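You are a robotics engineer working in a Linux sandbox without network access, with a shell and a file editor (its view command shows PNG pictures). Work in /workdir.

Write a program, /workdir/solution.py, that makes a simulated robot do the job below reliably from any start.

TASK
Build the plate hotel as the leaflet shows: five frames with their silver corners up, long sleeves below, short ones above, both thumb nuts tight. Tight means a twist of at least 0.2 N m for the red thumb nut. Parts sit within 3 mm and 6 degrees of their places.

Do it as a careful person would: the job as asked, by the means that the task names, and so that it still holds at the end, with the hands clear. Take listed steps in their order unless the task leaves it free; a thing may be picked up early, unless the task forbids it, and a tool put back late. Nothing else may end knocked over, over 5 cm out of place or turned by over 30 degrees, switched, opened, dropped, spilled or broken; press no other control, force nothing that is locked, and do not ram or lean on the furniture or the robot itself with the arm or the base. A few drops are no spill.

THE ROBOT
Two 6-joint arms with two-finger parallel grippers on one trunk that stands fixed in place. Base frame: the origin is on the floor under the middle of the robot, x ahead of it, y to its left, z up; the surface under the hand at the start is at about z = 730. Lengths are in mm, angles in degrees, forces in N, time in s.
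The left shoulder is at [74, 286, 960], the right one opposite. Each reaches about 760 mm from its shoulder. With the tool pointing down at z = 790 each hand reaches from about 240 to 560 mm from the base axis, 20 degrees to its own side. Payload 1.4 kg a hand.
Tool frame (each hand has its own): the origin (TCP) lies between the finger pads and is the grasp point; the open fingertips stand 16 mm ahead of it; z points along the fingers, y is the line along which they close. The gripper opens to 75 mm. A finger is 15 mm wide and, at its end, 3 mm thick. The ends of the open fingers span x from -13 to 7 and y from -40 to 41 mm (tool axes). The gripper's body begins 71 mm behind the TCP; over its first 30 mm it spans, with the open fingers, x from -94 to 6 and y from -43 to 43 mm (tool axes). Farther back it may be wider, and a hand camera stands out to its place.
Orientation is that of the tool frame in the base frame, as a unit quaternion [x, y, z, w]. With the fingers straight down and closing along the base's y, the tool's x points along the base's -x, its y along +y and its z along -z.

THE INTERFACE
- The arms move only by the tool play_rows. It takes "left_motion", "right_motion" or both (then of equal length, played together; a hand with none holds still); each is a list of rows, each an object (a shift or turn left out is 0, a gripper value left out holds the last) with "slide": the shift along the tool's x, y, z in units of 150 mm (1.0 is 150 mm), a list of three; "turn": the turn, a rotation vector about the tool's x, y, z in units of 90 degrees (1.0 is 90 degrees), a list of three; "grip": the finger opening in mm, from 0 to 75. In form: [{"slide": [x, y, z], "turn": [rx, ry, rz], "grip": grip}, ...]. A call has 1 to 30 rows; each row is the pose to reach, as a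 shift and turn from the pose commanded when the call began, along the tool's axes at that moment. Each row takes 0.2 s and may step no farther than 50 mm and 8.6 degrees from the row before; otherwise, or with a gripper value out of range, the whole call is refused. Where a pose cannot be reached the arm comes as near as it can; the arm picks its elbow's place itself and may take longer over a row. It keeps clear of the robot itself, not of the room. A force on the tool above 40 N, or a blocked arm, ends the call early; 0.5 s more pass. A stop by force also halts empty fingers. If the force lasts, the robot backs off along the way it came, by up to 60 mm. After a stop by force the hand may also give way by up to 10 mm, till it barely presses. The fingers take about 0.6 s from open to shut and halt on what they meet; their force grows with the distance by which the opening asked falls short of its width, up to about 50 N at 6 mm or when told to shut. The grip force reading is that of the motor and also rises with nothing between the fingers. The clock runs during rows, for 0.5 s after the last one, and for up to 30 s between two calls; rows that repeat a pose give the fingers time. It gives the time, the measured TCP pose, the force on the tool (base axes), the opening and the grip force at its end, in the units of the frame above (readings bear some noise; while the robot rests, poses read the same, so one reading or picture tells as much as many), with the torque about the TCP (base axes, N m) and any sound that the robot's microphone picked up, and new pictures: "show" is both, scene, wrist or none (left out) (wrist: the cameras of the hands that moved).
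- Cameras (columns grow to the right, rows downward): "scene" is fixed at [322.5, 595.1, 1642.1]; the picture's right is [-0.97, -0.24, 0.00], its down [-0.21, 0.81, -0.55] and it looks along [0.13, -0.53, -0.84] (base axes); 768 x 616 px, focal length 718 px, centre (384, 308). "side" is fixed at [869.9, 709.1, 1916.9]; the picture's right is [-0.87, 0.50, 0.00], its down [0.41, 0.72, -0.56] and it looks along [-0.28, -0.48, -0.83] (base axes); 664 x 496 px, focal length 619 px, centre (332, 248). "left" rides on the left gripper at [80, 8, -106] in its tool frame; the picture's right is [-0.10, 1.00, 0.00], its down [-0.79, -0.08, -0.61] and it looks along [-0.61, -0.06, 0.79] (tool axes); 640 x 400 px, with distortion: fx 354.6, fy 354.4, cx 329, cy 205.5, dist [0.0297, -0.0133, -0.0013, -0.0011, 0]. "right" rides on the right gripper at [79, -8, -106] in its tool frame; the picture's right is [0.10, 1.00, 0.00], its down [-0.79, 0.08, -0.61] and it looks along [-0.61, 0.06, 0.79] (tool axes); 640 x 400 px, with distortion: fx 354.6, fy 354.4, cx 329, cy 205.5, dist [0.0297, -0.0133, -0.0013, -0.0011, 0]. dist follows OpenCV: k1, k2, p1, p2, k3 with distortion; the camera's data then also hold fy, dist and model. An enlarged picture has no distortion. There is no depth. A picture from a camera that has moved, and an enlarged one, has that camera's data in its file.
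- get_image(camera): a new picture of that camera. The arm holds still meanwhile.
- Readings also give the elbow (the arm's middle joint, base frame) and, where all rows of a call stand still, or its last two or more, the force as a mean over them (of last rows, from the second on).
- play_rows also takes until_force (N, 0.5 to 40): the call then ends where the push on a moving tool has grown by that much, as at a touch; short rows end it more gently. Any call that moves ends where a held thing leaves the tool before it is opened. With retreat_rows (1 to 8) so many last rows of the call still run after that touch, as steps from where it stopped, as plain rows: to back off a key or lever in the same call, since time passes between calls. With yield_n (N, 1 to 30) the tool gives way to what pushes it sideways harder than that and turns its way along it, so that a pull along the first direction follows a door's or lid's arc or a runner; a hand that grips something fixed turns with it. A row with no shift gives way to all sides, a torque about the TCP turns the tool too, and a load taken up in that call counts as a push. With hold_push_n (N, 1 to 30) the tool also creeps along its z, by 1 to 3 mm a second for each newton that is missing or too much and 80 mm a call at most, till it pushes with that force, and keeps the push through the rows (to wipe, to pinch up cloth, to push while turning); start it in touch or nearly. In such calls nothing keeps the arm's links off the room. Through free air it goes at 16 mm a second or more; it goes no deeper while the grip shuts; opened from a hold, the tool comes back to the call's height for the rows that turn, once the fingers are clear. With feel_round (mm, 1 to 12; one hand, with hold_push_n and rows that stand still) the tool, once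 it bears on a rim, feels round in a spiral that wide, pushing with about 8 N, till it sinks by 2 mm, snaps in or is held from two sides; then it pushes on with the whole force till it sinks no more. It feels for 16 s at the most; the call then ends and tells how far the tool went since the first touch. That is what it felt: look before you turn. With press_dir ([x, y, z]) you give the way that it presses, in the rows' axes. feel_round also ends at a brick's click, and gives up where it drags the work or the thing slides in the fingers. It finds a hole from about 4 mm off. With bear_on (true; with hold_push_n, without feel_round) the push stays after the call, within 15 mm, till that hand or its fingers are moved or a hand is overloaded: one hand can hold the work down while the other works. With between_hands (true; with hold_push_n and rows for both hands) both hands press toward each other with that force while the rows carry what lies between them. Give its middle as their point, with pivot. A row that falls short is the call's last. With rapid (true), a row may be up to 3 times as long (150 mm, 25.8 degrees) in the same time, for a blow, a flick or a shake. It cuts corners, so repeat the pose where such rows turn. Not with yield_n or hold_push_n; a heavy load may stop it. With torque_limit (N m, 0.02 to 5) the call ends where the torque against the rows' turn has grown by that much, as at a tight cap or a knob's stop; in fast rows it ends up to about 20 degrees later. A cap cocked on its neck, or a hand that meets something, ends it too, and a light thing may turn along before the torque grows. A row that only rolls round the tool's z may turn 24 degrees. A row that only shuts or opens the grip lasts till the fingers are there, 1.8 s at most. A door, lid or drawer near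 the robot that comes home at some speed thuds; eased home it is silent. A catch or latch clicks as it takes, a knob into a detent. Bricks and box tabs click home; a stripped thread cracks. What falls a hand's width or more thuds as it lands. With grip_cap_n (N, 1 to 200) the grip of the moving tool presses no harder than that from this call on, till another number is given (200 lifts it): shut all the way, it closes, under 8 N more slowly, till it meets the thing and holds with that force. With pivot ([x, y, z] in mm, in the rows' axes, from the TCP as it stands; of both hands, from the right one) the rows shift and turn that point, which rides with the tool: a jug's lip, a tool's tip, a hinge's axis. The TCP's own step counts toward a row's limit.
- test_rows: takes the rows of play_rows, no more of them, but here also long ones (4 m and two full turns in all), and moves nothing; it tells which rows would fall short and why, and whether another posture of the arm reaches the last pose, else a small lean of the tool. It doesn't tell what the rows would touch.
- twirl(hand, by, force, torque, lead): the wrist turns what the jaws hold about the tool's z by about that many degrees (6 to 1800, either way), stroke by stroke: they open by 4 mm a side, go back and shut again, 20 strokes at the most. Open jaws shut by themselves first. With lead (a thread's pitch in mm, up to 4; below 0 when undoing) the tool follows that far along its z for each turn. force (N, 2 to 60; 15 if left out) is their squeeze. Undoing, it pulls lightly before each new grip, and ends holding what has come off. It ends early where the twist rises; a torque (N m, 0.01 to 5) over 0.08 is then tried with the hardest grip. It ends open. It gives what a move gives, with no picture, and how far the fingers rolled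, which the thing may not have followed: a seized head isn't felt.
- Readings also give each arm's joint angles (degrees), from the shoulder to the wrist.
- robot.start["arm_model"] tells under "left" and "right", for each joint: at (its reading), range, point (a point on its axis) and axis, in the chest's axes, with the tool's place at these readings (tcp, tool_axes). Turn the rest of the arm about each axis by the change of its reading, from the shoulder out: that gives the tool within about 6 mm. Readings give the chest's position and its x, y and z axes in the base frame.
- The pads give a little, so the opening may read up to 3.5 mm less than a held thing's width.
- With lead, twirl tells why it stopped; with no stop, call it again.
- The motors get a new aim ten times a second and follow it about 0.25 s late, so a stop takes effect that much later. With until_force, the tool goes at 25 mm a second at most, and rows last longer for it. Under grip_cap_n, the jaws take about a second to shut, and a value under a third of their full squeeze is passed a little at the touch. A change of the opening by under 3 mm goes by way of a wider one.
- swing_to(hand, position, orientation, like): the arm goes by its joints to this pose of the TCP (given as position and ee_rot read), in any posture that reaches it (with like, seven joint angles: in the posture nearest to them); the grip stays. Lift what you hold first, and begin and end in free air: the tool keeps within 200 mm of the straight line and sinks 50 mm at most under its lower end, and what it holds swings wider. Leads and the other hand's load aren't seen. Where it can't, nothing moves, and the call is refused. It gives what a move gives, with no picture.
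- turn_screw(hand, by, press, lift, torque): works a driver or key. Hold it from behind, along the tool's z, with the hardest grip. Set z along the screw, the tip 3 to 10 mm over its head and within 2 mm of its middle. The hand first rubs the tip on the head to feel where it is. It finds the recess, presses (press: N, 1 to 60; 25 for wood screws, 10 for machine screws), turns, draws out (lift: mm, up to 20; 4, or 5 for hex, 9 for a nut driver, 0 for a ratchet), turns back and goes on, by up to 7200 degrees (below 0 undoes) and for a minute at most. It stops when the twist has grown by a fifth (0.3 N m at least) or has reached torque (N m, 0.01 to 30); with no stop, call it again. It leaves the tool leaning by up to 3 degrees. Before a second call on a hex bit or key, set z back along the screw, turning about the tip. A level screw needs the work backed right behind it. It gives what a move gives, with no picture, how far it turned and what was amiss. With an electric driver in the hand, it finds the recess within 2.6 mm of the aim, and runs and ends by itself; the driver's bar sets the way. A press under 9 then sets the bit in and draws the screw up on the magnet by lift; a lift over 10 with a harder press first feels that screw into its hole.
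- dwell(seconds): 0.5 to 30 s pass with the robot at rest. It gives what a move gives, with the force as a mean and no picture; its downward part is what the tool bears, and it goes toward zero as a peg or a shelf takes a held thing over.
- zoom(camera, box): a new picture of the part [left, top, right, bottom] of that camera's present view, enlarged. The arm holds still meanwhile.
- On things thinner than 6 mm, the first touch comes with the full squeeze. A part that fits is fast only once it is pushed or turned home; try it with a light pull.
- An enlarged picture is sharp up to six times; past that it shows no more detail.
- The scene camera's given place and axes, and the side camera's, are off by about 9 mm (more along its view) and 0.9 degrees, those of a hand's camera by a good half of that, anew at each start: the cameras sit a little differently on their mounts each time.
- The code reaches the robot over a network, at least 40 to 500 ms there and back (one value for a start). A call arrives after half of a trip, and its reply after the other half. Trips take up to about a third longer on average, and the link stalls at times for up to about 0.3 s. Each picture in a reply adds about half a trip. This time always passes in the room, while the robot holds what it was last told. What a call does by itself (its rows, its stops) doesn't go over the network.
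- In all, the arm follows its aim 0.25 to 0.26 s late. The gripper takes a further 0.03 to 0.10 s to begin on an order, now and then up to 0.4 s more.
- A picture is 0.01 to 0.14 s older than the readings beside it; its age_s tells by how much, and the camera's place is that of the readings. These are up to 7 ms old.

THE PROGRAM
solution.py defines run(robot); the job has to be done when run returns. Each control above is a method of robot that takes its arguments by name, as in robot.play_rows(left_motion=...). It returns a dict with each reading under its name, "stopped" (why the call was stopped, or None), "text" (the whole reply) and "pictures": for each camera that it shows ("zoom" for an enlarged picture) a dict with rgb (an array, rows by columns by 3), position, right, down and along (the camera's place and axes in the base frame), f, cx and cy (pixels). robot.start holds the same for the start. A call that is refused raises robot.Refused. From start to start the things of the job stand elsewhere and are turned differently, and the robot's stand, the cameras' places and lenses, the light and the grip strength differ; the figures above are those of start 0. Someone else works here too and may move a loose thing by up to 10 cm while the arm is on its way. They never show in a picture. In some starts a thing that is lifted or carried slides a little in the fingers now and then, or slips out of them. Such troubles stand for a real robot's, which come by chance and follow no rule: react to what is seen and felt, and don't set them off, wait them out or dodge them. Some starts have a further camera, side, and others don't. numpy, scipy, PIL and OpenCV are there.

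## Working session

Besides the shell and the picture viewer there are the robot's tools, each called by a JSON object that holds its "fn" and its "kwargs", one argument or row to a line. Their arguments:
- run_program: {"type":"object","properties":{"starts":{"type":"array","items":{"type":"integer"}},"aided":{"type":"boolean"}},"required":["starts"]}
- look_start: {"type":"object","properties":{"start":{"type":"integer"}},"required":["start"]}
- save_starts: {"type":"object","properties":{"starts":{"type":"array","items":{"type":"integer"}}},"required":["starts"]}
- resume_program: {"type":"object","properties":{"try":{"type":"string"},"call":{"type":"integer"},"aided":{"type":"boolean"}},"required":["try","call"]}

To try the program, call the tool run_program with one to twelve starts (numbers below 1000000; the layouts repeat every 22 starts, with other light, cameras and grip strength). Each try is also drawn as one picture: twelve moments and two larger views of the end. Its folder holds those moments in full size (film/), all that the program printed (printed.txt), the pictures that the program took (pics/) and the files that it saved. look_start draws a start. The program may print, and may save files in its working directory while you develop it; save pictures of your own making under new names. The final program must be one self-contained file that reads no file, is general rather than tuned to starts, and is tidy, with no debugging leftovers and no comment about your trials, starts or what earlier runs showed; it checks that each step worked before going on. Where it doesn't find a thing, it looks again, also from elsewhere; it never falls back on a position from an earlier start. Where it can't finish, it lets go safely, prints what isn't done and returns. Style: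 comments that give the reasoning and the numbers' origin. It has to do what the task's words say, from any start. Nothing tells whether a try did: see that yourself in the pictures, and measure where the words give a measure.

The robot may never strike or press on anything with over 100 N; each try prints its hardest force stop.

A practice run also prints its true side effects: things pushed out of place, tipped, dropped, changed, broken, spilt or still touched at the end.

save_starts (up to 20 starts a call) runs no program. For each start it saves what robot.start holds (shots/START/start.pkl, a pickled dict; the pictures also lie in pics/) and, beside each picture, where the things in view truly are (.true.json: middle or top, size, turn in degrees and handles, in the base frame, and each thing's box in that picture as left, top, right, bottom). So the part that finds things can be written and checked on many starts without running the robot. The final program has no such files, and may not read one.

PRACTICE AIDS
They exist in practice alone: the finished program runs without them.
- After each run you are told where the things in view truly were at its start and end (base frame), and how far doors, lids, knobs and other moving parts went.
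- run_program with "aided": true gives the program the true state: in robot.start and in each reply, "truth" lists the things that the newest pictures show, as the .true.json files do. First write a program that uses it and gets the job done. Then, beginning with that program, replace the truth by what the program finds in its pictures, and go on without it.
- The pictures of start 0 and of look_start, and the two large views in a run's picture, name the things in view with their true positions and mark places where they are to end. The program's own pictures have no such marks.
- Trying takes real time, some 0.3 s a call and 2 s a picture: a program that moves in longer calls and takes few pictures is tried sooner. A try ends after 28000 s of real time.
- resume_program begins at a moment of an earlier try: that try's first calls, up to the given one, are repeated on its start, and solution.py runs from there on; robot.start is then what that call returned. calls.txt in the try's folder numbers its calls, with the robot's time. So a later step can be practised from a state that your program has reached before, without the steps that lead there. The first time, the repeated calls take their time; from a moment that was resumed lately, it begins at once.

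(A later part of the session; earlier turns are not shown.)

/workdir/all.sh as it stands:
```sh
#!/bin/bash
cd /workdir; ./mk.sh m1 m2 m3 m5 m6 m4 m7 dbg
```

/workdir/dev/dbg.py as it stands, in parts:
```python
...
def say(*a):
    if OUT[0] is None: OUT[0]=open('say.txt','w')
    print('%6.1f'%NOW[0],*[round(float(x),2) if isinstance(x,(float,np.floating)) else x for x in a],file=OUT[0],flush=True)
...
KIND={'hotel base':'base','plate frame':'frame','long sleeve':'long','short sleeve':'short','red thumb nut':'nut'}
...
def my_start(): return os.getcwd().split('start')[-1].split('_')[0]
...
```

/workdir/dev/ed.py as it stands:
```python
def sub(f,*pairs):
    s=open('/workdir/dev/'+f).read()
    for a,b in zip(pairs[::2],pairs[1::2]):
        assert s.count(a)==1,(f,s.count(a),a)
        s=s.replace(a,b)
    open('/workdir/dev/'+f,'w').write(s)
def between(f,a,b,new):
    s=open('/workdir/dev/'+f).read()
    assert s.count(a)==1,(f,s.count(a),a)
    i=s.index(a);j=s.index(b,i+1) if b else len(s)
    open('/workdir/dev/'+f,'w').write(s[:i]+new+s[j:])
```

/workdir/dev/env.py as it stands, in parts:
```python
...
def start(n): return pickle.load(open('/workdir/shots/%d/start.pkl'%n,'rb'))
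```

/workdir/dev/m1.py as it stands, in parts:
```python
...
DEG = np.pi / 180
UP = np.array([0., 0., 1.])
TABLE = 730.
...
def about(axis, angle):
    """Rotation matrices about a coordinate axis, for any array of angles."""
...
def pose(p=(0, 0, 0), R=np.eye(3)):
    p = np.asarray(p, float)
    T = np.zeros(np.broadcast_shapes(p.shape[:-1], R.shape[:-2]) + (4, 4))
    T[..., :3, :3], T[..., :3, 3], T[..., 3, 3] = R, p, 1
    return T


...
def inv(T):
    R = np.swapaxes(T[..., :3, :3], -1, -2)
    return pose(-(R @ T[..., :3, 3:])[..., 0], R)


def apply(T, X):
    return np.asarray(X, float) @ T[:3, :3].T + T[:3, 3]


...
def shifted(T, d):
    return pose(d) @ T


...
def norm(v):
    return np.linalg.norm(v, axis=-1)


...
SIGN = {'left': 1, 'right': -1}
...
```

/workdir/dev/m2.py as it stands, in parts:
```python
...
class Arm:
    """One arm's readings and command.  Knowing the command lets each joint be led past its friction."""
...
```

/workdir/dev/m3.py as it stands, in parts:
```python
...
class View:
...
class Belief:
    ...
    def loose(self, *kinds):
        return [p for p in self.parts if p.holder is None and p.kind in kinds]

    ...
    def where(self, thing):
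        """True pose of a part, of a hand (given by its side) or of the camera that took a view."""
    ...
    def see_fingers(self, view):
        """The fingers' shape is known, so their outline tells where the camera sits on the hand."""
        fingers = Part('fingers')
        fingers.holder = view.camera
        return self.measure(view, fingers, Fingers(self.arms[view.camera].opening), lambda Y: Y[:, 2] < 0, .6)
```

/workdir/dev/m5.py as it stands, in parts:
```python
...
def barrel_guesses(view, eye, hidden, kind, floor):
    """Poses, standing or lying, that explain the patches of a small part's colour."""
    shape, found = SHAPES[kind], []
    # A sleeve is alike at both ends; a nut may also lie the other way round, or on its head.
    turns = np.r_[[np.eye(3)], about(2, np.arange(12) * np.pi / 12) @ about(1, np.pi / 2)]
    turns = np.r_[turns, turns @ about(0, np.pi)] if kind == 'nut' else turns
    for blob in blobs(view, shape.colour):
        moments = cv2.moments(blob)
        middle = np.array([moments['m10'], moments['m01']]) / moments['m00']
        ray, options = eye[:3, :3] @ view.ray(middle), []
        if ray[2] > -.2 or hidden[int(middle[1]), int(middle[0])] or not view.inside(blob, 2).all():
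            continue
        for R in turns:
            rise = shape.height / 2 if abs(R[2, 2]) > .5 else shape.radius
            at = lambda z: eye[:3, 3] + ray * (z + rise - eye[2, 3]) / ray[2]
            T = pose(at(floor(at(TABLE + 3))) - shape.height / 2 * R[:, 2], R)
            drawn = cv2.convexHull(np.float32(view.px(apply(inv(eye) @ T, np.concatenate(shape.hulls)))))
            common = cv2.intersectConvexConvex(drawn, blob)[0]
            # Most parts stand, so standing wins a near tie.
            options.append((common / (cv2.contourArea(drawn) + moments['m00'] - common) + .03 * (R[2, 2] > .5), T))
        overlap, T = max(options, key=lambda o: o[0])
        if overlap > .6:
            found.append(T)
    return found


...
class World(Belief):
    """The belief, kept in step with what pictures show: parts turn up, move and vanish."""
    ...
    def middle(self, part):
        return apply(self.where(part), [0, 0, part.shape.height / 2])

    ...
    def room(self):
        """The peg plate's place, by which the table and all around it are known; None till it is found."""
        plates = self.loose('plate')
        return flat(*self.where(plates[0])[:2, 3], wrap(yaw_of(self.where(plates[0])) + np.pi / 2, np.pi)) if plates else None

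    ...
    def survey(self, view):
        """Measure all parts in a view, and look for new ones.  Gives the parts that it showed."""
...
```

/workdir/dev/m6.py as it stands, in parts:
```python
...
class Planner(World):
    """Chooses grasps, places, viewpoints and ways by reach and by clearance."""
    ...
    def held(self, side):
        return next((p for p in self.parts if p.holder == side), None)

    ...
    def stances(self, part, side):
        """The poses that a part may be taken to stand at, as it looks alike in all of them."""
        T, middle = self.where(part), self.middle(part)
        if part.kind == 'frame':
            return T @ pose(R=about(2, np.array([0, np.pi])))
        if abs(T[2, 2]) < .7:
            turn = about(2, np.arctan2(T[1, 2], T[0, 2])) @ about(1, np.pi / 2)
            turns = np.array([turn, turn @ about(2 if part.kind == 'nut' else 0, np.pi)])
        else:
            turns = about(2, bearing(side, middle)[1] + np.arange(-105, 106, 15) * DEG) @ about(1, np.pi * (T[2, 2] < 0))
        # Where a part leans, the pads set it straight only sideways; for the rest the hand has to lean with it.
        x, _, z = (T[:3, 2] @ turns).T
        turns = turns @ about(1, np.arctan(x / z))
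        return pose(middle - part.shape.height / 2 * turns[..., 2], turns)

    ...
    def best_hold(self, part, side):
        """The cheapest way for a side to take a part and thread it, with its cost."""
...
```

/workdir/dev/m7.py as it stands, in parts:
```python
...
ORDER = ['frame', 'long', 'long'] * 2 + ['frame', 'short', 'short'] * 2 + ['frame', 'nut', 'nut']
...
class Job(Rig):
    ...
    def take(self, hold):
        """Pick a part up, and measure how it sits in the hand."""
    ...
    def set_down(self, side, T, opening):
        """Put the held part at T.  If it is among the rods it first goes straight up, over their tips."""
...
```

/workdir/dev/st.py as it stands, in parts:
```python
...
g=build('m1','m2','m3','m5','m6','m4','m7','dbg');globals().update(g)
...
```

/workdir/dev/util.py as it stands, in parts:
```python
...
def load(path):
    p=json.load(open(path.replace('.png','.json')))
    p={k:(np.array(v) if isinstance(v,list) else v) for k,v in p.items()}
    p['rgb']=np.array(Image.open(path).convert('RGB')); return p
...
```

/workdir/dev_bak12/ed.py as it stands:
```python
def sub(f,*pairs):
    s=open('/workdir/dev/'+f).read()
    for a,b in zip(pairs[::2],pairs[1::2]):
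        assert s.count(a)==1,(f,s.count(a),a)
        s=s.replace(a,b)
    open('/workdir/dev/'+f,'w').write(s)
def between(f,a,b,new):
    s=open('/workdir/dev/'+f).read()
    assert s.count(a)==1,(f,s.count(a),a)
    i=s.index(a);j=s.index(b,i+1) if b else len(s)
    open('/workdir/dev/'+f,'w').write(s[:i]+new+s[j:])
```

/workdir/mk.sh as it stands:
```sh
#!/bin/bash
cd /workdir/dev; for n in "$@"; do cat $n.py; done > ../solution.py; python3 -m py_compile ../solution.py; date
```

```bash
cd /workdir/dev; python3 - <<'EOF'
from ed import *
sub('m5.py','''    # A sleeve is alike at both ends; a nut may also lie the other way round, or on its head.
    turns = np.r_[[np.eye(3)], about(2, np.arange(12) * np.pi / 12) @ about(1, np.pi / 2)]
    turns = np.r_[turns, turns @ about(0, np.pi)] if kind == 'nut' else turns
''','''    # A sleeve is alike at both ends.  A nut may also rest on its head, or at 43 degrees on the rims of boss and head.
    ring = about(2, np.arange(24) * 15 * DEG)
    turns = np.r_[[np.eye(3)], ring[:12] @ about(1, np.pi / 2)]
    turns = np.r_[turns, turns @ about(0, np.pi), ring @ about(1, 43 * DEG)] if kind == 'nut' else turns
    hull = np.concatenate(shape.hulls)
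''','''            rise = shape.height / 2 if abs(R[2, 2]) > .5 else shape.radius
''','''            rise = ((shape.height / 2 * UP - hull) @ R[2]).max()
''','''apply(inv(eye) @ T, np.concatenate(shape.hulls))''','''apply(inv(eye) @ T, hull)''','''.03 * (R[2, 2] > .5)''','''.03 * (R[2, 2] > .9)''',
'''"""Poses, standing or lying, that explain''','''"""Resting poses that explain''')
sub('m6.py','''        # Where a part leans, the pads set it straight only sideways; for the rest the hand has to lean with it.
        x, _, z = (T[:3, 2] @ turns).T
        turns = turns @ about(1, np.arctan(x / z))
''','''        # The pads set a part straight that leans a little toward one of them; otherwise the hand has to lean with it.
        x, y, z = (T[:3, 2] @ turns).T
        turns = (turns @ about(1, np.arctan(x / z)))[abs(y) < .25]
''')
EOF
cat > g5.py <<'EOF'
from st import *
bad=0;n=0
for k in map(int,sys.argv[1:]):
    s=start(k);arms={side:Arm(side,s) for side in SIGN};w=Planner(arms);views={c:View(c,p) for c,p in s['pictures'].items()}
    for side in SIGN: w.mounts[side]=inv(arms[side].read_pose)@views[side].given;w.see_fingers(views[side])
    for c in sorted(views,key=lambda c:c in SIGN):
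        w.survey(views[c]);FITS.clear()
        t=[round(np.arccos(w.where(p)[2,2])/DEG) for p in w.loose('nut')];n+=len(t)
        if max(t,default=0)>15: print(k,c,t)
print(n)
EOF
export OMP_NUM_THREADS=1; (python3 g5.py $(seq 0 19) > /tmp/a.txt &); python3 g5.py $(seq 20 39); sleep 5; cat /tmp/a.txt
cat > hook_102.py <<'EOF'
def hook(job):
    w=job.world;old=Job.step;loose=World.loose;ORDER[:]=['nut']*15
    Planner.loose=lambda self,*k:[p for p in loose(self,*k) if p.kind!='nut' or k!=('nut',) or self.middle(p)[1]>-300]
    def report(tag,part):
        T=w.where(part);say('HOOK',tag,part in w.parts,T[:3,3],'tilt',np.arccos(T[2,2])/DEG,[(t['centre'],t['tilt']) for t in TRUTH if KIND.get(t['name'])==part.kind and norm(np.array(t['centre'])-w.middle(part))<40])
    def step(self):
        Job.step=old;part=w.loose('nut')[0];hold=w.best_hold(part,'left')[1];self.take(hold)
        T=shifted(hold.stance,w.room()[:3,:3]@[-4,0,6])
        if my_start() in('146','168'): T=pose([400,170 if my_start()=='146' else -150,TABLE+6],hold.stance[:3,:3]@about(2,0)@about(1,(1 if my_start()=='146' else -1)*15*DEG))
        if my_start()=='146': self.set_down('left',T@pose(R=about(1,27*DEG)),hold.grasp.opening)
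        else: self.set_down('left',shifted(hold.stance,w.room()[:3,:3]@[-4,0,6]),hold.grasp.opening)
        report('leaning',w.loose('nut')[0] if w.loose('nut') else part)
    def thread(self,side,grasp):
        report('held',w.held(side));raise SystemExit
    Job.step=step;Job.thread=thread
EOF
for n in 124 146 168; do cp hook_102.py hook_$n.py; done; ../all.sh
```

```text
20 right [0, 43]
20 left [0, 43]
22 side [0, 43]
22 right [0, 43]
23 scene [0, 90]
23 side [0, 90]
23 right [0, 90]
23 left [0, 90]
25 scene [0, 90]
25 side [0, 90]
25 right [0, 90]
25 left [0, 90]
33 right [0, 43]
33 left [0, 43]
35 side [0, 43]
35 right [0, 18]
35 left [0, 20]
36 side [43, 43]
36 right [12, 43]
36 left [16, 43]
37 scene [90, 43]
37 side [90, 43]
37 right [90, 44]
37 left [90, 44]
149
0 side [43, 43]
0 right [43, 43]
0 left [43, 43]
1 scene [0, 90]
1 side [0, 90]
1 right [0, 90]
1 left [0, 90]
4 side [43, 43]
4 right [43, 43]
4 left [43, 43]
5 side [0, 43]
5 right [0, 43]
5 left [0, 43]
6 scene [43, 0]
6 side [43, 0]
6 right [43, 0]
6 left [43, 0]
10 side [43, 43]
10 right [43, 43]
10 left [43, 43]
11 scene [43, 0]
11 side [43, 0]
11 right [44, 0]
11 left [44, 0]
12 side [0, 90]
12 right [0, 90]
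12 left [0, 90]
14 scene [43, 43]
14 side [43, 43]
14 right [43, 43]
14 left [43, 43]
15 side [0, 43]
15 right [0, 43]
15 left [0, 52]
16 side [43, 43]
16 right [21, 43]
16 left [21, 43]
17 side [0, 43]
17 right [0, 43]
17 left [0, 42]
148
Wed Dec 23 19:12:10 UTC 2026
```

```bash
cd /workdir/dev; python3 - <<'EOF'
from ed import *
sub('m5.py','''    # A sleeve is alike at both ends.  A nut may also rest on its head, or at 43 degrees on the rims of boss and head.
    ring = about(2, np.arange(24) * 15 * DEG)
    turns = np.r_[[np.eye(3)], ring[:12] @ about(1, np.pi / 2)]
    turns = np.r_[turns, turns @ about(0, np.pi), ring @ about(1, 43 * DEG)] if kind == 'nut' else turns
    hull = np.concatenate(shape.hulls)
''','''    # A sleeve is alike at both ends; a nut may also lie the other way round, or on its head.
    ring, hull = about(2, np.arange(24) * 15 * DEG), np.concatenate(shape.hulls)
    turns = np.r_[[np.eye(3)], ring[:12] @ about(1, np.pi / 2)]
    turns = np.r_[turns, turns @ about(0, np.pi)] if kind == 'nut' else turns
''','''        for R in turns:
''','''        # A nut can also rest on the rims of its boss and head, at 43 degrees, but only a close view tells that.
        for R in np.r_[turns, ring @ about(1, 43 * DEG)] if kind == 'nut' and moments['m00'] > 1000 else turns:
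''','''            # Most parts stand, so standing wins a near tie.
            options.append((common / (cv2.contourArea(drawn) + moments['m00'] - common) + .03 * (R[2, 2] > .9), T))
        overlap, T = max(options, key=lambda o: o[0])
''','''            options.append((common / (cv2.contourArea(drawn) + moments['m00'] - common), T))
        # Most parts stand, so standing wins a near tie; the smaller the patch, the less its shape tells.
        overlap, T = max(options, key=lambda o: o[0] + (o[1][2, 2] > .9) * (.02 + BONUS / np.sqrt(moments['m00'])))
''','if overlap > .6:','if overlap > .58:')
EOF
cat > g5.py <<'EOF'
import st
from st import *
for bonus in map(float,sys.argv[1:]):
  st.g['BONUS']=bonus;out={}
  for k in range(0,40):
    s=start(k);arms={side:Arm(side,s) for side in SIGN};w=Planner(arms);views={c:View(c,p) for c,p in s['pictures'].items()}
    truth=[t for f in glob.glob('/workdir/shots/%d/pics/*.true.json'%k) for t in (lambda j:j if isinstance(j,list) else j.get('things',j.get('truth')))(json.load(open(f)))]
    for side in SIGN: w.mounts[side]=inv(arms[side].read_pose)@views[side].given;w.see_fingers(views[side])
    for c in sorted(views,key=lambda c:c in SIGN): w.survey(views[c]);FITS.clear()
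    for p in w.loose('nut','long','short'):
        t=min((t for t in truth if KIND.get(t['name'])==p.kind),key=lambda t:norm(w.middle(p)-t['centre']))
        a=np.arccos(abs(w.where(p)[2,2]))/DEG;key=(p.kind,'lying' if t['tilt']>45 else 'up','ok' if abs(a-t['tilt'])<20 else 'BAD');out[key]=out.get(key,0)+1
  print(bonus,sorted(out.items()))
EOF
export OMP_NUM_THREADS=1; (python3 g5.py 0.2 1 > /tmp/a.txt 2>&1 &); python3 g5.py 1.5 2.2; sleep 8; cat /tmp/a.txt
```

```text
1.5 [(('long', 'lying', 'ok'), 4), (('long', 'up', 'ok'), 156), (('nut', 'up', 'BAD'), 1), (('nut', 'up', 'ok'), 79), (('short', 'lying', 'BAD'), 1), (('short', 'lying', 'ok'), 3), (('short', 'up', 'ok'), 155)]
2.2 [(('long', 'lying', 'ok'), 4), (('long', 'up', 'ok'), 156), (('nut', 'up', 'BAD'), 1), (('nut', 'up', 'ok'), 79), (('short', 'lying', 'BAD'), 1), (('short', 'lying', 'ok'), 3), (('short', 'up', 'ok'), 155)]
0.2 [(('long', 'lying', 'ok'), 4), (('long', 'up', 'BAD'), 2), (('long', 'up', 'ok'), 155), (('nut', 'up', 'BAD'), 5), (('nut', 'up', 'ok'), 75), (('short', 'lying', 'ok'), 4), (('short', 'up', 'ok'), 155)]
1.0 [(('long', 'lying', 'ok'), 4), (('long', 'up', 'ok'), 156), (('nut', 'up', 'BAD'), 4), (('nut', 'up', 'ok'), 76), (('short', 'lying', 'BAD'), 1), (('short', 'lying', 'ok'), 3), (('short', 'up', 'ok'), 155)]
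```

```bash
cd /workdir && grep -n "BONUS" -r dev/*.py | head; cat all.sh; ls dev | head -80
```

```text
dev/g5.py:4:  st.g['BONUS']=bonus;out={}
dev/m5.py:78:        overlap, T = max(options, key=lambda o: o[0] + (o[1][2, 2] > .9) * (.02 + BONUS / np.sqrt(moments['m00'])))
#!/bin/bash
cd /workdir; ./mk.sh m1 m2 m3 m5 m6 m4 m7 dbg
a1.py
a10.py
a11.py
a12.py
a2.py
a3.py
a4.py
a5.py
a6.py
a7.py
a8.py
a9.py
b1.py
b2.py
b3.py
b4.py
b5.py
b6.py
b7.py
c1.py
c10.py
c11.py
c2.py
c3.py
c4.py
c5.py
c6.py
c7.py
c8.py
c9.py
cal20.pkl
cal26.pkl
cal4.pkl
cm.py
dbg.py
dry.py
e1.py
e10.py
e2.py
e3.py
e4.py
e5.py
e6.py
e7.py
e8.py
e9.py
ed.py
env.py
f1.py
f2.py
finger.pkl
fr.py
g1.py
g2.py
g3.py
g4.py
g5.py
he.pkl
hook_100.py
hook_102.py
hook_103.py
hook_104.py
hook_107.py
hook_108.py
hook_114.py
hook_118.py
hook_124.py
hook_136.py
hook_146.py
hook_158.py
hook_168.py
hook_29.py
hook_32.py
hook_52.py
hook_54.py
hook_92.py
k1.py
kin.py
lay.py
lib0.py
```

```bash
cd /workdir && sed -i 's/(.02 + BONUS \/ np.sqrt(moments\[.m00.\]))/(.02 + 1.5 \/ np.sqrt(moments['"'"'m00'"'"']))/' dev/m5.py && sed -n 50,90p dev/m5.py && ./all.sh && wc solution.py && cd dev && export OMP_NUM_THREADS=1 && (python3 dry.py 0 1 2 3 4 5 6 7 8 9 10 > /tmp/dryA.txt 2>&1 & python3 dry.py 11 12 13 14 15 16 17 18 19 20 21 > /tmp/dryB.txt 2>&1; wait) ; tail -30 /tmp/dryA.txt /tmp/dryB.txt
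```

```text
def blobs(view, colour):
    """Convex outlines of the patches of a colour."""
    patches = cv2.findContours(view.patches(colour), cv2.RETR_EXTERNAL, cv2.CHAIN_APPROX_NONE)[0]
    return [np.float32(cv2.convexHull(p)[:, 0]) for p in patches if cv2.contourArea(p) > 25]


def barrel_guesses(view, eye, hidden, kind, floor):
    """Resting poses that explain the patches of a small part's colour."""
    shape, found = SHAPES[kind], []
    # A sleeve is alike at both ends; a nut may also lie the other way round, or on its head.
    ring, hull = about(2, np.arange(24) * 15 * DEG), np.concatenate(shape.hulls)
    turns = np.r_[[np.eye(3)], ring[:12] @ about(1, np.pi / 2)]
    turns = np.r_[turns, turns @ about(0, np.pi)] if kind == 'nut' else turns
    for blob in blobs(view, shape.colour):
        moments = cv2.moments(blob)
        middle = np.array([moments['m10'], moments['m01']]) / moments['m00']
        ray, options = eye[:3, :3] @ view.ray(middle), []
        if ray[2] > -.2 or hidden[int(middle[1]), int(middle[0])] or not view.inside(blob, 2).all():
            continue
        # A nut can also rest on the rims of its boss and head, at 43 degrees, but only a close view tells that.
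        for R in np.r_[turns, ring @ about(1, 43 * DEG)] if kind == 'nut' and moments['m00'] > 1000 else turns:
            rise = ((shape.height / 2 * UP - hull) @ R[2]).max()
            at = lambda z: eye[:3, 3] + ray * (z + rise - eye[2, 3]) / ray[2]
            T = pose(at(floor(at(TABLE + 3))) - shape.height / 2 * R[:, 2], R)
            drawn = cv2.convexHull(np.float32(view.px(apply(inv(eye) @ T, hull))))
            common = cv2.intersectConvexConvex(drawn, blob)[0]
            options.append((common / (cv2.contourArea(drawn) + moments['m00'] - common), T))
        # Most parts stand, so standing wins a near tie; the smaller the patch, the less its shape tells.
        overlap, T = max(options, key=lambda o: o[0] + (o[1][2, 2] > .9) * (.02 + 1.5 / np.sqrt(moments['m00'])))
        if overlap > .58:
            found.append(T)
    return found


KIT = {'base': 1, 'frame': 5, 'long': 4, 'short': 4, 'nut': 2}
SINGLE = ('plate', 'base')


class World(Belief):
    """The belief, kept in step with what pictures show: parts turn up, move and vanish."""

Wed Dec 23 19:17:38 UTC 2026
  2422  17065 129072 solution.pytail: option used in invalid context -- 3
```

```bash
cd /workdir && cat /tmp/dryA.txt | cut -c1-200 | tail -n 30; cat /tmp/dryB.txt | cut -c1-200 | tail -n 30
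```

```text
0 OK  1279s cpu34 (Ll10) BASE519,60,90@90,90 Lf40 Rl38 Ll38 Lf40 Rl38 Ll0 Rf40 Ls38 Rs38 Lf40 Ls38 Rs38 (Rf50) Rf40 Rn38 Ln38
1 OK  1329s cpu36 (Ls44) (Ll52) Lf40 Ll38 Rl38 Lf40 Ll38 (Rl30) Rl0 Rf40 Ls38 Rs38 Lf40 Rs38 Ls38 (Rf50) Rf40 Rn38 Ln38
2 OK  1250s cpu37 (Rl56) BASE520,0,-90@90,90 Lf40 Rl38 Ll38 Rf40 Rl38 Ll38 Lf40 Ls38 Rs38 Rf40 Ls50 Rs44 Lf40 Ln38 Rn38
3 OK  1261s cpu47 Lf40 Rl38 Ll38 Rf34 Rl38 Ll38 Lf40 Rs38 Ls38 (Rf40) Lf40 Rs38 Ls38 (Rf45) Rf40 Rn38 (Rn38) Ln38
4 OK  1436s cpu41 (Lf40) BASE570,120,-72@90,90 (Rs52) BASE570,30,-89@90,90 Lf40 Ll38 Rl44 Lf40 Ll38 (Rl60) Rl44 Lf40 Rs44 Ls38 Rf40 Rs44 Ls50 (Rf45) Rf45 Rn38 (Rn38) Ln38
5 OK  1243s cpu33 BASE519,30,-89@90,90 Lf40 Rl38 Ll38 Lf40 Rl38 Ll38 Rf40 Rs38 Ls38 Lf40 Rs38 Ls38 Rf40 Rn38 Ln38
6 OK  1294s cpu40 (Ll38) (Rl38) Rf40 Rl50 Ll38 Lf40 Ll38 Rl38 Rf40 Ls38 Rs38 Lf40 Ls38 (Ls46) Rs0 (Lf28) Lf40 Rn38 Ln38
7 OK  1386s cpu36 BASE554,-60,-72@90,90 Rf40 Rl38 Ll38 Lf50 Rl38 Ll38 Lf50 Ls50 Rs38 Lf50 Ls38 Rs38 (Rf45) Rf40 Rn38 (Rn38) Ln38
8 OK  1275s cpu35 Lf45 Ll44 Rl44 Lf45 Ll44 Rl44 Lf45 Ls38 Rs44 (Rf40) Rf45 Rs44 Ls44 Rf50 Ln38 Rn44
9 OK  1147s cpu44 (Rl38) (Rl38) Lf34 Rl38 Ll38 Rf34 Rl38 Ll38 Lf40 Rs38 Ls38 Rf40 Rs44 Ls38 (Rf40) Lf34 Rn38 Ln38
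10 OK  1225s cpu32 Lf40 Rl38 Ll38 Rf40 Rl38 Ll38 Lf40 Rs38 Ls38 Lf40 Rs38 Ls38 Rf45 Rn38 Ln50
11 OK  1243s cpu42 (Ls38) Rf40 (Rl44) Rl38 Ll38 Lf40 Ll38 Rl38 Lf40 Ls44 Rs38 (Rf40) Lf40 Rs38 Ls38 (Rf45) Rf40 Rn38 Ln38
12 OK  1325s cpu30 BASE589,0,-90@90,90 Lf45 Rl44 Ll44 Lf45 Rl44 Ll44 Rf45 Rs44 Ls44 Lf45 Rs44 Ls0 Rf45 Rn38 Ln44
13 OK  1249s cpu35 (Ls38) BASE520,-60,89@90,90 Rf40 Rl50 Ll38 Lf40 Rl38 Ll38 Lf40 Rs38 Ls38 Lf40 Rs38 Ls38 Rf45 Rn38 Ln38
14 OK  1285s cpu40 BASE554,0,-89@90,90 Lf40 Rl38 Ll38 Lf40 Rl38 Ll38 Rf40 Rs38 Ls38 Lf40 Rs38 Ls38 (Rf50) Rf40 Rn38 Ln38
15 OK  1291s cpu39 BASE554,0,90@90,90 Lf40 Rl38 Ll38 Lf40 Rl38 Ll38 Rf40 Ls38 Rs38 Lf40 Rs38 Ls38 (Rf50) Rf40 Rn38 Ln44
16 OK  1299s cpu34 BASE555,-30,89@90,90 Rf40 Ll50 Rl38 Lf40 Rl38 Ll38 Lf40 Ls38 Rs38 Lf45 Rs38 Ls38 (Rf40) Rf40 Rn38 Ln50
17 OK  1271s cpu40 (Rl38) Rf40 Ll38 Rl38 Lf40 Rl38 Ll38 Lf40 Ls44 Rs38 (Rf40) Lf40 Rs38 Ls38 (Rf40) Rf40 Rn38 Ln38
18 OK  1194s cpu45 (Ll38) Lf34 (Ll38) Ll38 Rl38 Rf40 Ll38 Rl38 Lf40 Ls38 Rs38 (Lf34) Lf40 Ls38 Rs38 (Rf40) Rf40 Rn38 Ln38
19 OK  1303s cpu33 BASE554,-30,90@90,90 Lf40 Rl38 Ll38 Rf40 Rl38 Ll38 Lf40 Rs38 Ls38 Lf40 Rs44 Ls38 Rf50 Rn38 Ln44
20 OK  1280s cpu31 (Rl52) Lf45 Rl38 Ll44 Rf40 Rl38 Ll44 Lf45 Rs38 Ls44 Lf45 Rs44 Ls44 Rf50 Rn38 Ln50
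21 OK  1173s cpu45 (Ll38) Lf34 Ll38 Rl38 Rf40 Ll38 Rl56 Lf40 Ls44 Rs38 (Rf40) Lf34 Ls38 Rs38 (Rf40) Rf40 Rn38 Ln38
```

```bash
cd /workdir && cat dev/hook_102.py; diff dev/hook_102.py dev/hook_124.py; diff dev/hook_102.py dev/hook_146.py; diff dev/hook_102.py dev/hook_168.py; cat dev/dbg.py; cp -r dev dev_bak13 2>/dev/null; ls dev/stop; df -h /workdir | tail -1; du -sh runs
```

```text
def hook(job):
    w=job.world;old=Job.step;loose=World.loose;ORDER[:]=['nut']*15
    Planner.loose=lambda self,*k:[p for p in loose(self,*k) if p.kind!='nut' or k!=('nut',) or self.middle(p)[1]>-300]
    def report(tag,part):
        T=w.where(part);say('HOOK',tag,part in w.parts,T[:3,3],'tilt',np.arccos(T[2,2])/DEG,[(t['centre'],t['tilt']) for t in TRUTH if KIND.get(t['name'])==part.kind and norm(np.array(t['centre'])-w.middle(part))<40])
    def step(self):
        Job.step=old;part=w.loose('nut')[0];hold=w.best_hold(part,'left')[1];self.take(hold)
        T=shifted(hold.stance,w.room()[:3,:3]@[-4,0,6])
        if my_start() in('146','168'): T=pose([400,170 if my_start()=='146' else -150,TABLE+6],hold.stance[:3,:3]@about(2,0)@about(1,(1 if my_start()=='146' else -1)*15*DEG))
        if my_start()=='146': self.set_down('left',T@pose(R=about(1,27*DEG)),hold.grasp.opening)
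        else: self.set_down('left',shifted(hold.stance,w.room()[:3,:3]@[-4,0,6]),hold.grasp.opening)
        report('leaning',w.loose('nut')[0] if w.loose('nut') else part)
    def thread(self,side,grasp):
        report('held',w.held(side));raise SystemExit
    Job.step=step;Job.thread=thread


import pickle,time,os
np.set_printoptions(precision=2,suppress=True,linewidth=220,legacy='1.25')
LOG=[];NPIC=[0];FITS=[];TRUTH=[];NOW=[0];T0=time.process_time()
OUT=[None]
def say(*a):
    if OUT[0] is None: OUT[0]=open('say.txt','w')
    print('%6.1f'%NOW[0],*[round(float(x),2) if isinstance(x,(float,np.floating)) else x for x in a],file=OUT[0],flush=True)
def log(rig):
    NOW[0]=rig.reply['t']
    LOG.append(dict(t=rig.reply['t'],stopped=rig.reply['stopped'],**{s:dict(q=a.q,cmd=a.command,way=a.way,lead=a.lead(a.q),open=a.opening,load=a.load,moved=a.moved,F=rig.reply[s+'_ft_force'],M=rig.reply[s+'_wrist_torque']) for s,a in rig.arms.items()}))
    txt=rig.reply['text']
    for w in ('thud','crack','click','short','Sound','sound'):
        if w in txt: say('  TEXT',txt[max(0,txt.find(w)-60):txt.find(w)+140].replace('\n',' | '));break
def finish(job):
    pickle.dump(LOG,open('log.pkl','wb'));say('END cpu',time.process_time()-T0);print('stack',len(job.world.stack()),'tight',job.tight,'t',job.reply['t'])
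KIND={'hotel base':'base','plate frame':'frame','long sleeve':'long','short sleeve':'short','red thumb nut':'nut'}
HALFH={'base':107,'frame':9,'long':20,'short':12,'nut':8,'plate':3}
def show(rig,view,name=''):
    B=rig.world
    txt=' '.join('%s%s%.2f/%.2f'%('rod' if isinstance(f,RodFit) else p.kind[:2],'' if f.taken else '!',f.good,f.share) for p,f in FITS if f.share>.15 and (name or p.holder in SIGN or not f.taken))
    draw(B,view,view.camera+name)
    if TRUTH and (name or view.camera in SIGN):
        for k,e,t in compare(B,TRUTH,True)[0]:
            if e is not None and (k=='base' or t['centre'][2]>775): txt+=' |%s %s'%(k,e)
    say('    pic',NPIC[0],view.camera,name,txt)
def draw(B,view,name=None,hulls=False,save=True):
    im=cv2.resize((255*(view.rgb/255.)**.7).astype(np.uint8),None,fx=2,fy=2,interpolation=cv2.INTER_CUBIC)
    if hulls: im[cv2.resize(np.uint8(np.isfinite(B.depths(view,[]))),None,fx=2,fy=2)>0,0]=200
    for p,f in FITS:
        if not hasattr(f,'trace'): continue
        uv=f.trace.uv if hasattr(f,'rod') else view.px(apply(f.T,f.trace.X))
        for u,m in zip(uv,f.met): cv2.circle(im,tuple(int(v) for v in (u*2+.5)*16),16,((0,255,0) if f.taken else (255,160,0)) if m else (255,0,0),-1,cv2.LINE_AA,4)
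        cv2.putText(im,'%s %.2f/%.2f'%(p.kind[:2],f.good,f.share),tuple(int(v) for v in uv.mean(0)*2+[12,-12]),0,.5,(255,0,255),1,cv2.LINE_AA)
    FITS.clear()
    if save: NPIC[0]+=1;cv2.imwrite('d%03d_%s.jpg'%(NPIC[0],name or view.camera),im[...,::-1],[cv2.IMWRITE_JPEG_QUALITY,75])
    return im
def compare(B,truth,held=False):
    """match parts to truth; returns text"""
    out=[];left=[p for p in B.parts if not held or p.kind=='base' or p.holder in SIGN]
    for t in truth:
        k=KIND.get(t['name']);L=[p for p in left if p.kind==k]
        d=lambda p:apply(B.where(p),[0,0,HALFH[k]])-t['centre']
        p=min(L,key=lambda p:norm(d(p))) if L else None
        if p is None or norm(d(p))>(15 if held else 40): out.append((k,None,t));continue
        left.remove(p);T=B.where(p)
        out.append((k,np.r_[d(p),wrap(yaw_of(T)/DEG-t['yaw'],180) if k in('frame','base') else np.arccos(abs(T[2,2]))/DEG-t['tilt']],t))
    return out,[p for p in left if p.kind!='plate']

import sys,types,copy
CALLS=[0];STOP=[99]
class counted:
    def __init__(s,r): s.r=r
    def __getattr__(s,n):
        v=getattr(s.r,n)
        if n in('start','Refused'): return v
        def f(**k):
            CALLS[0]+=1;return v(**k)
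        return f
def nut_truth(job,side):
    if not TRUTH or not os.path.exists('/workdir/dev/nuttruth'): return ''
    r=job.robot.get_image(camera=side);t=[t for t in r.get('truth') or [] if 'nut' in t['name'] and t['centre'][2]>900]
    return [(x['centre'][2],x['yaw']) for x in t]
def my_start(): return os.getcwd().split('start')[-1].split('_')[0]
def as_module():
    m=types.ModuleType('sol');m.__dict__.update(globals());sys.modules['sol']=m
    for c in list(globals().values()):
        if isinstance(c,type) and c.__name__ in('Arm','Planner','Part','View','Slab','Barrel','Hold','Grasp'): c.__module__='sol'
def keep_state(job,fine):
    if job.robot.__class__.__name__!='counted': return
    as_module();d={k:v for k,v in vars(job).items() if k not in('robot','reply')}
    d['views']={k:copy.copy(v) for k,v in job.views.items()}
    for v in d['views'].values(): v.rgb,v.mixes=None,{}
    say('STATE',CALLS[0],len(job.world.stack()),fine)
    pickle.dump((d,CALLS[0],fine),open('state_%d.pkl'%CALLS[0],'wb'))
    if len(job.world.stack())>=STOP[0] or os.path.exists('/workdir/dev/stop') or os.path.exists('stop'): raise SystemExit
def restore(job):
    if not job.reply['t']>0: return False
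    as_module();d,CALLS[0],job.was_fine=pickle.load(open(dict(l.split() for l in open('/workdir/dev/resume.txt'))[my_start()],'rb'));vars(job).update(d)
    job.note(job.reply);NOW[0]=job.reply['t']
    for p in job.world.parts: p.shape=SHAPES[p.kind]
    vars(job.world).setdefault('wary',False);job.world.failed_holds=[];job.hold=job.hold
    return True
def hooked(job):
    f='/workdir/dev/hook_%s.py'%my_start()
    if os.path.exists(f): exec(open(f).read(),globals());hook(job)
def drop_once(offset,yaw=0.,about_x=0.):
    old=Job.drop_on
    def f(self,side,holes,tips):
        Job.drop_on=old;w=self.world;T=w.where(w.held(side))
        self.go(side,self.placing(side,T@pose([about_x,0,0],about(2,yaw*DEG))@pose([-about_x,0,0])@pose(offset)),5)
        self.grip([side],self.arms[side].opening+20);self.rise(side,30,15);self.grip([side],0);say('INJECTED');raise Mishap('injected drop')
    Job.drop_on=f
def resumed(job):
    if not job.was_fine: job.recover()
/dev/vda        252G  7.7G   74G  10% /
5.9G	runsls: cannot access 'dev/stop': No such file or directory
```

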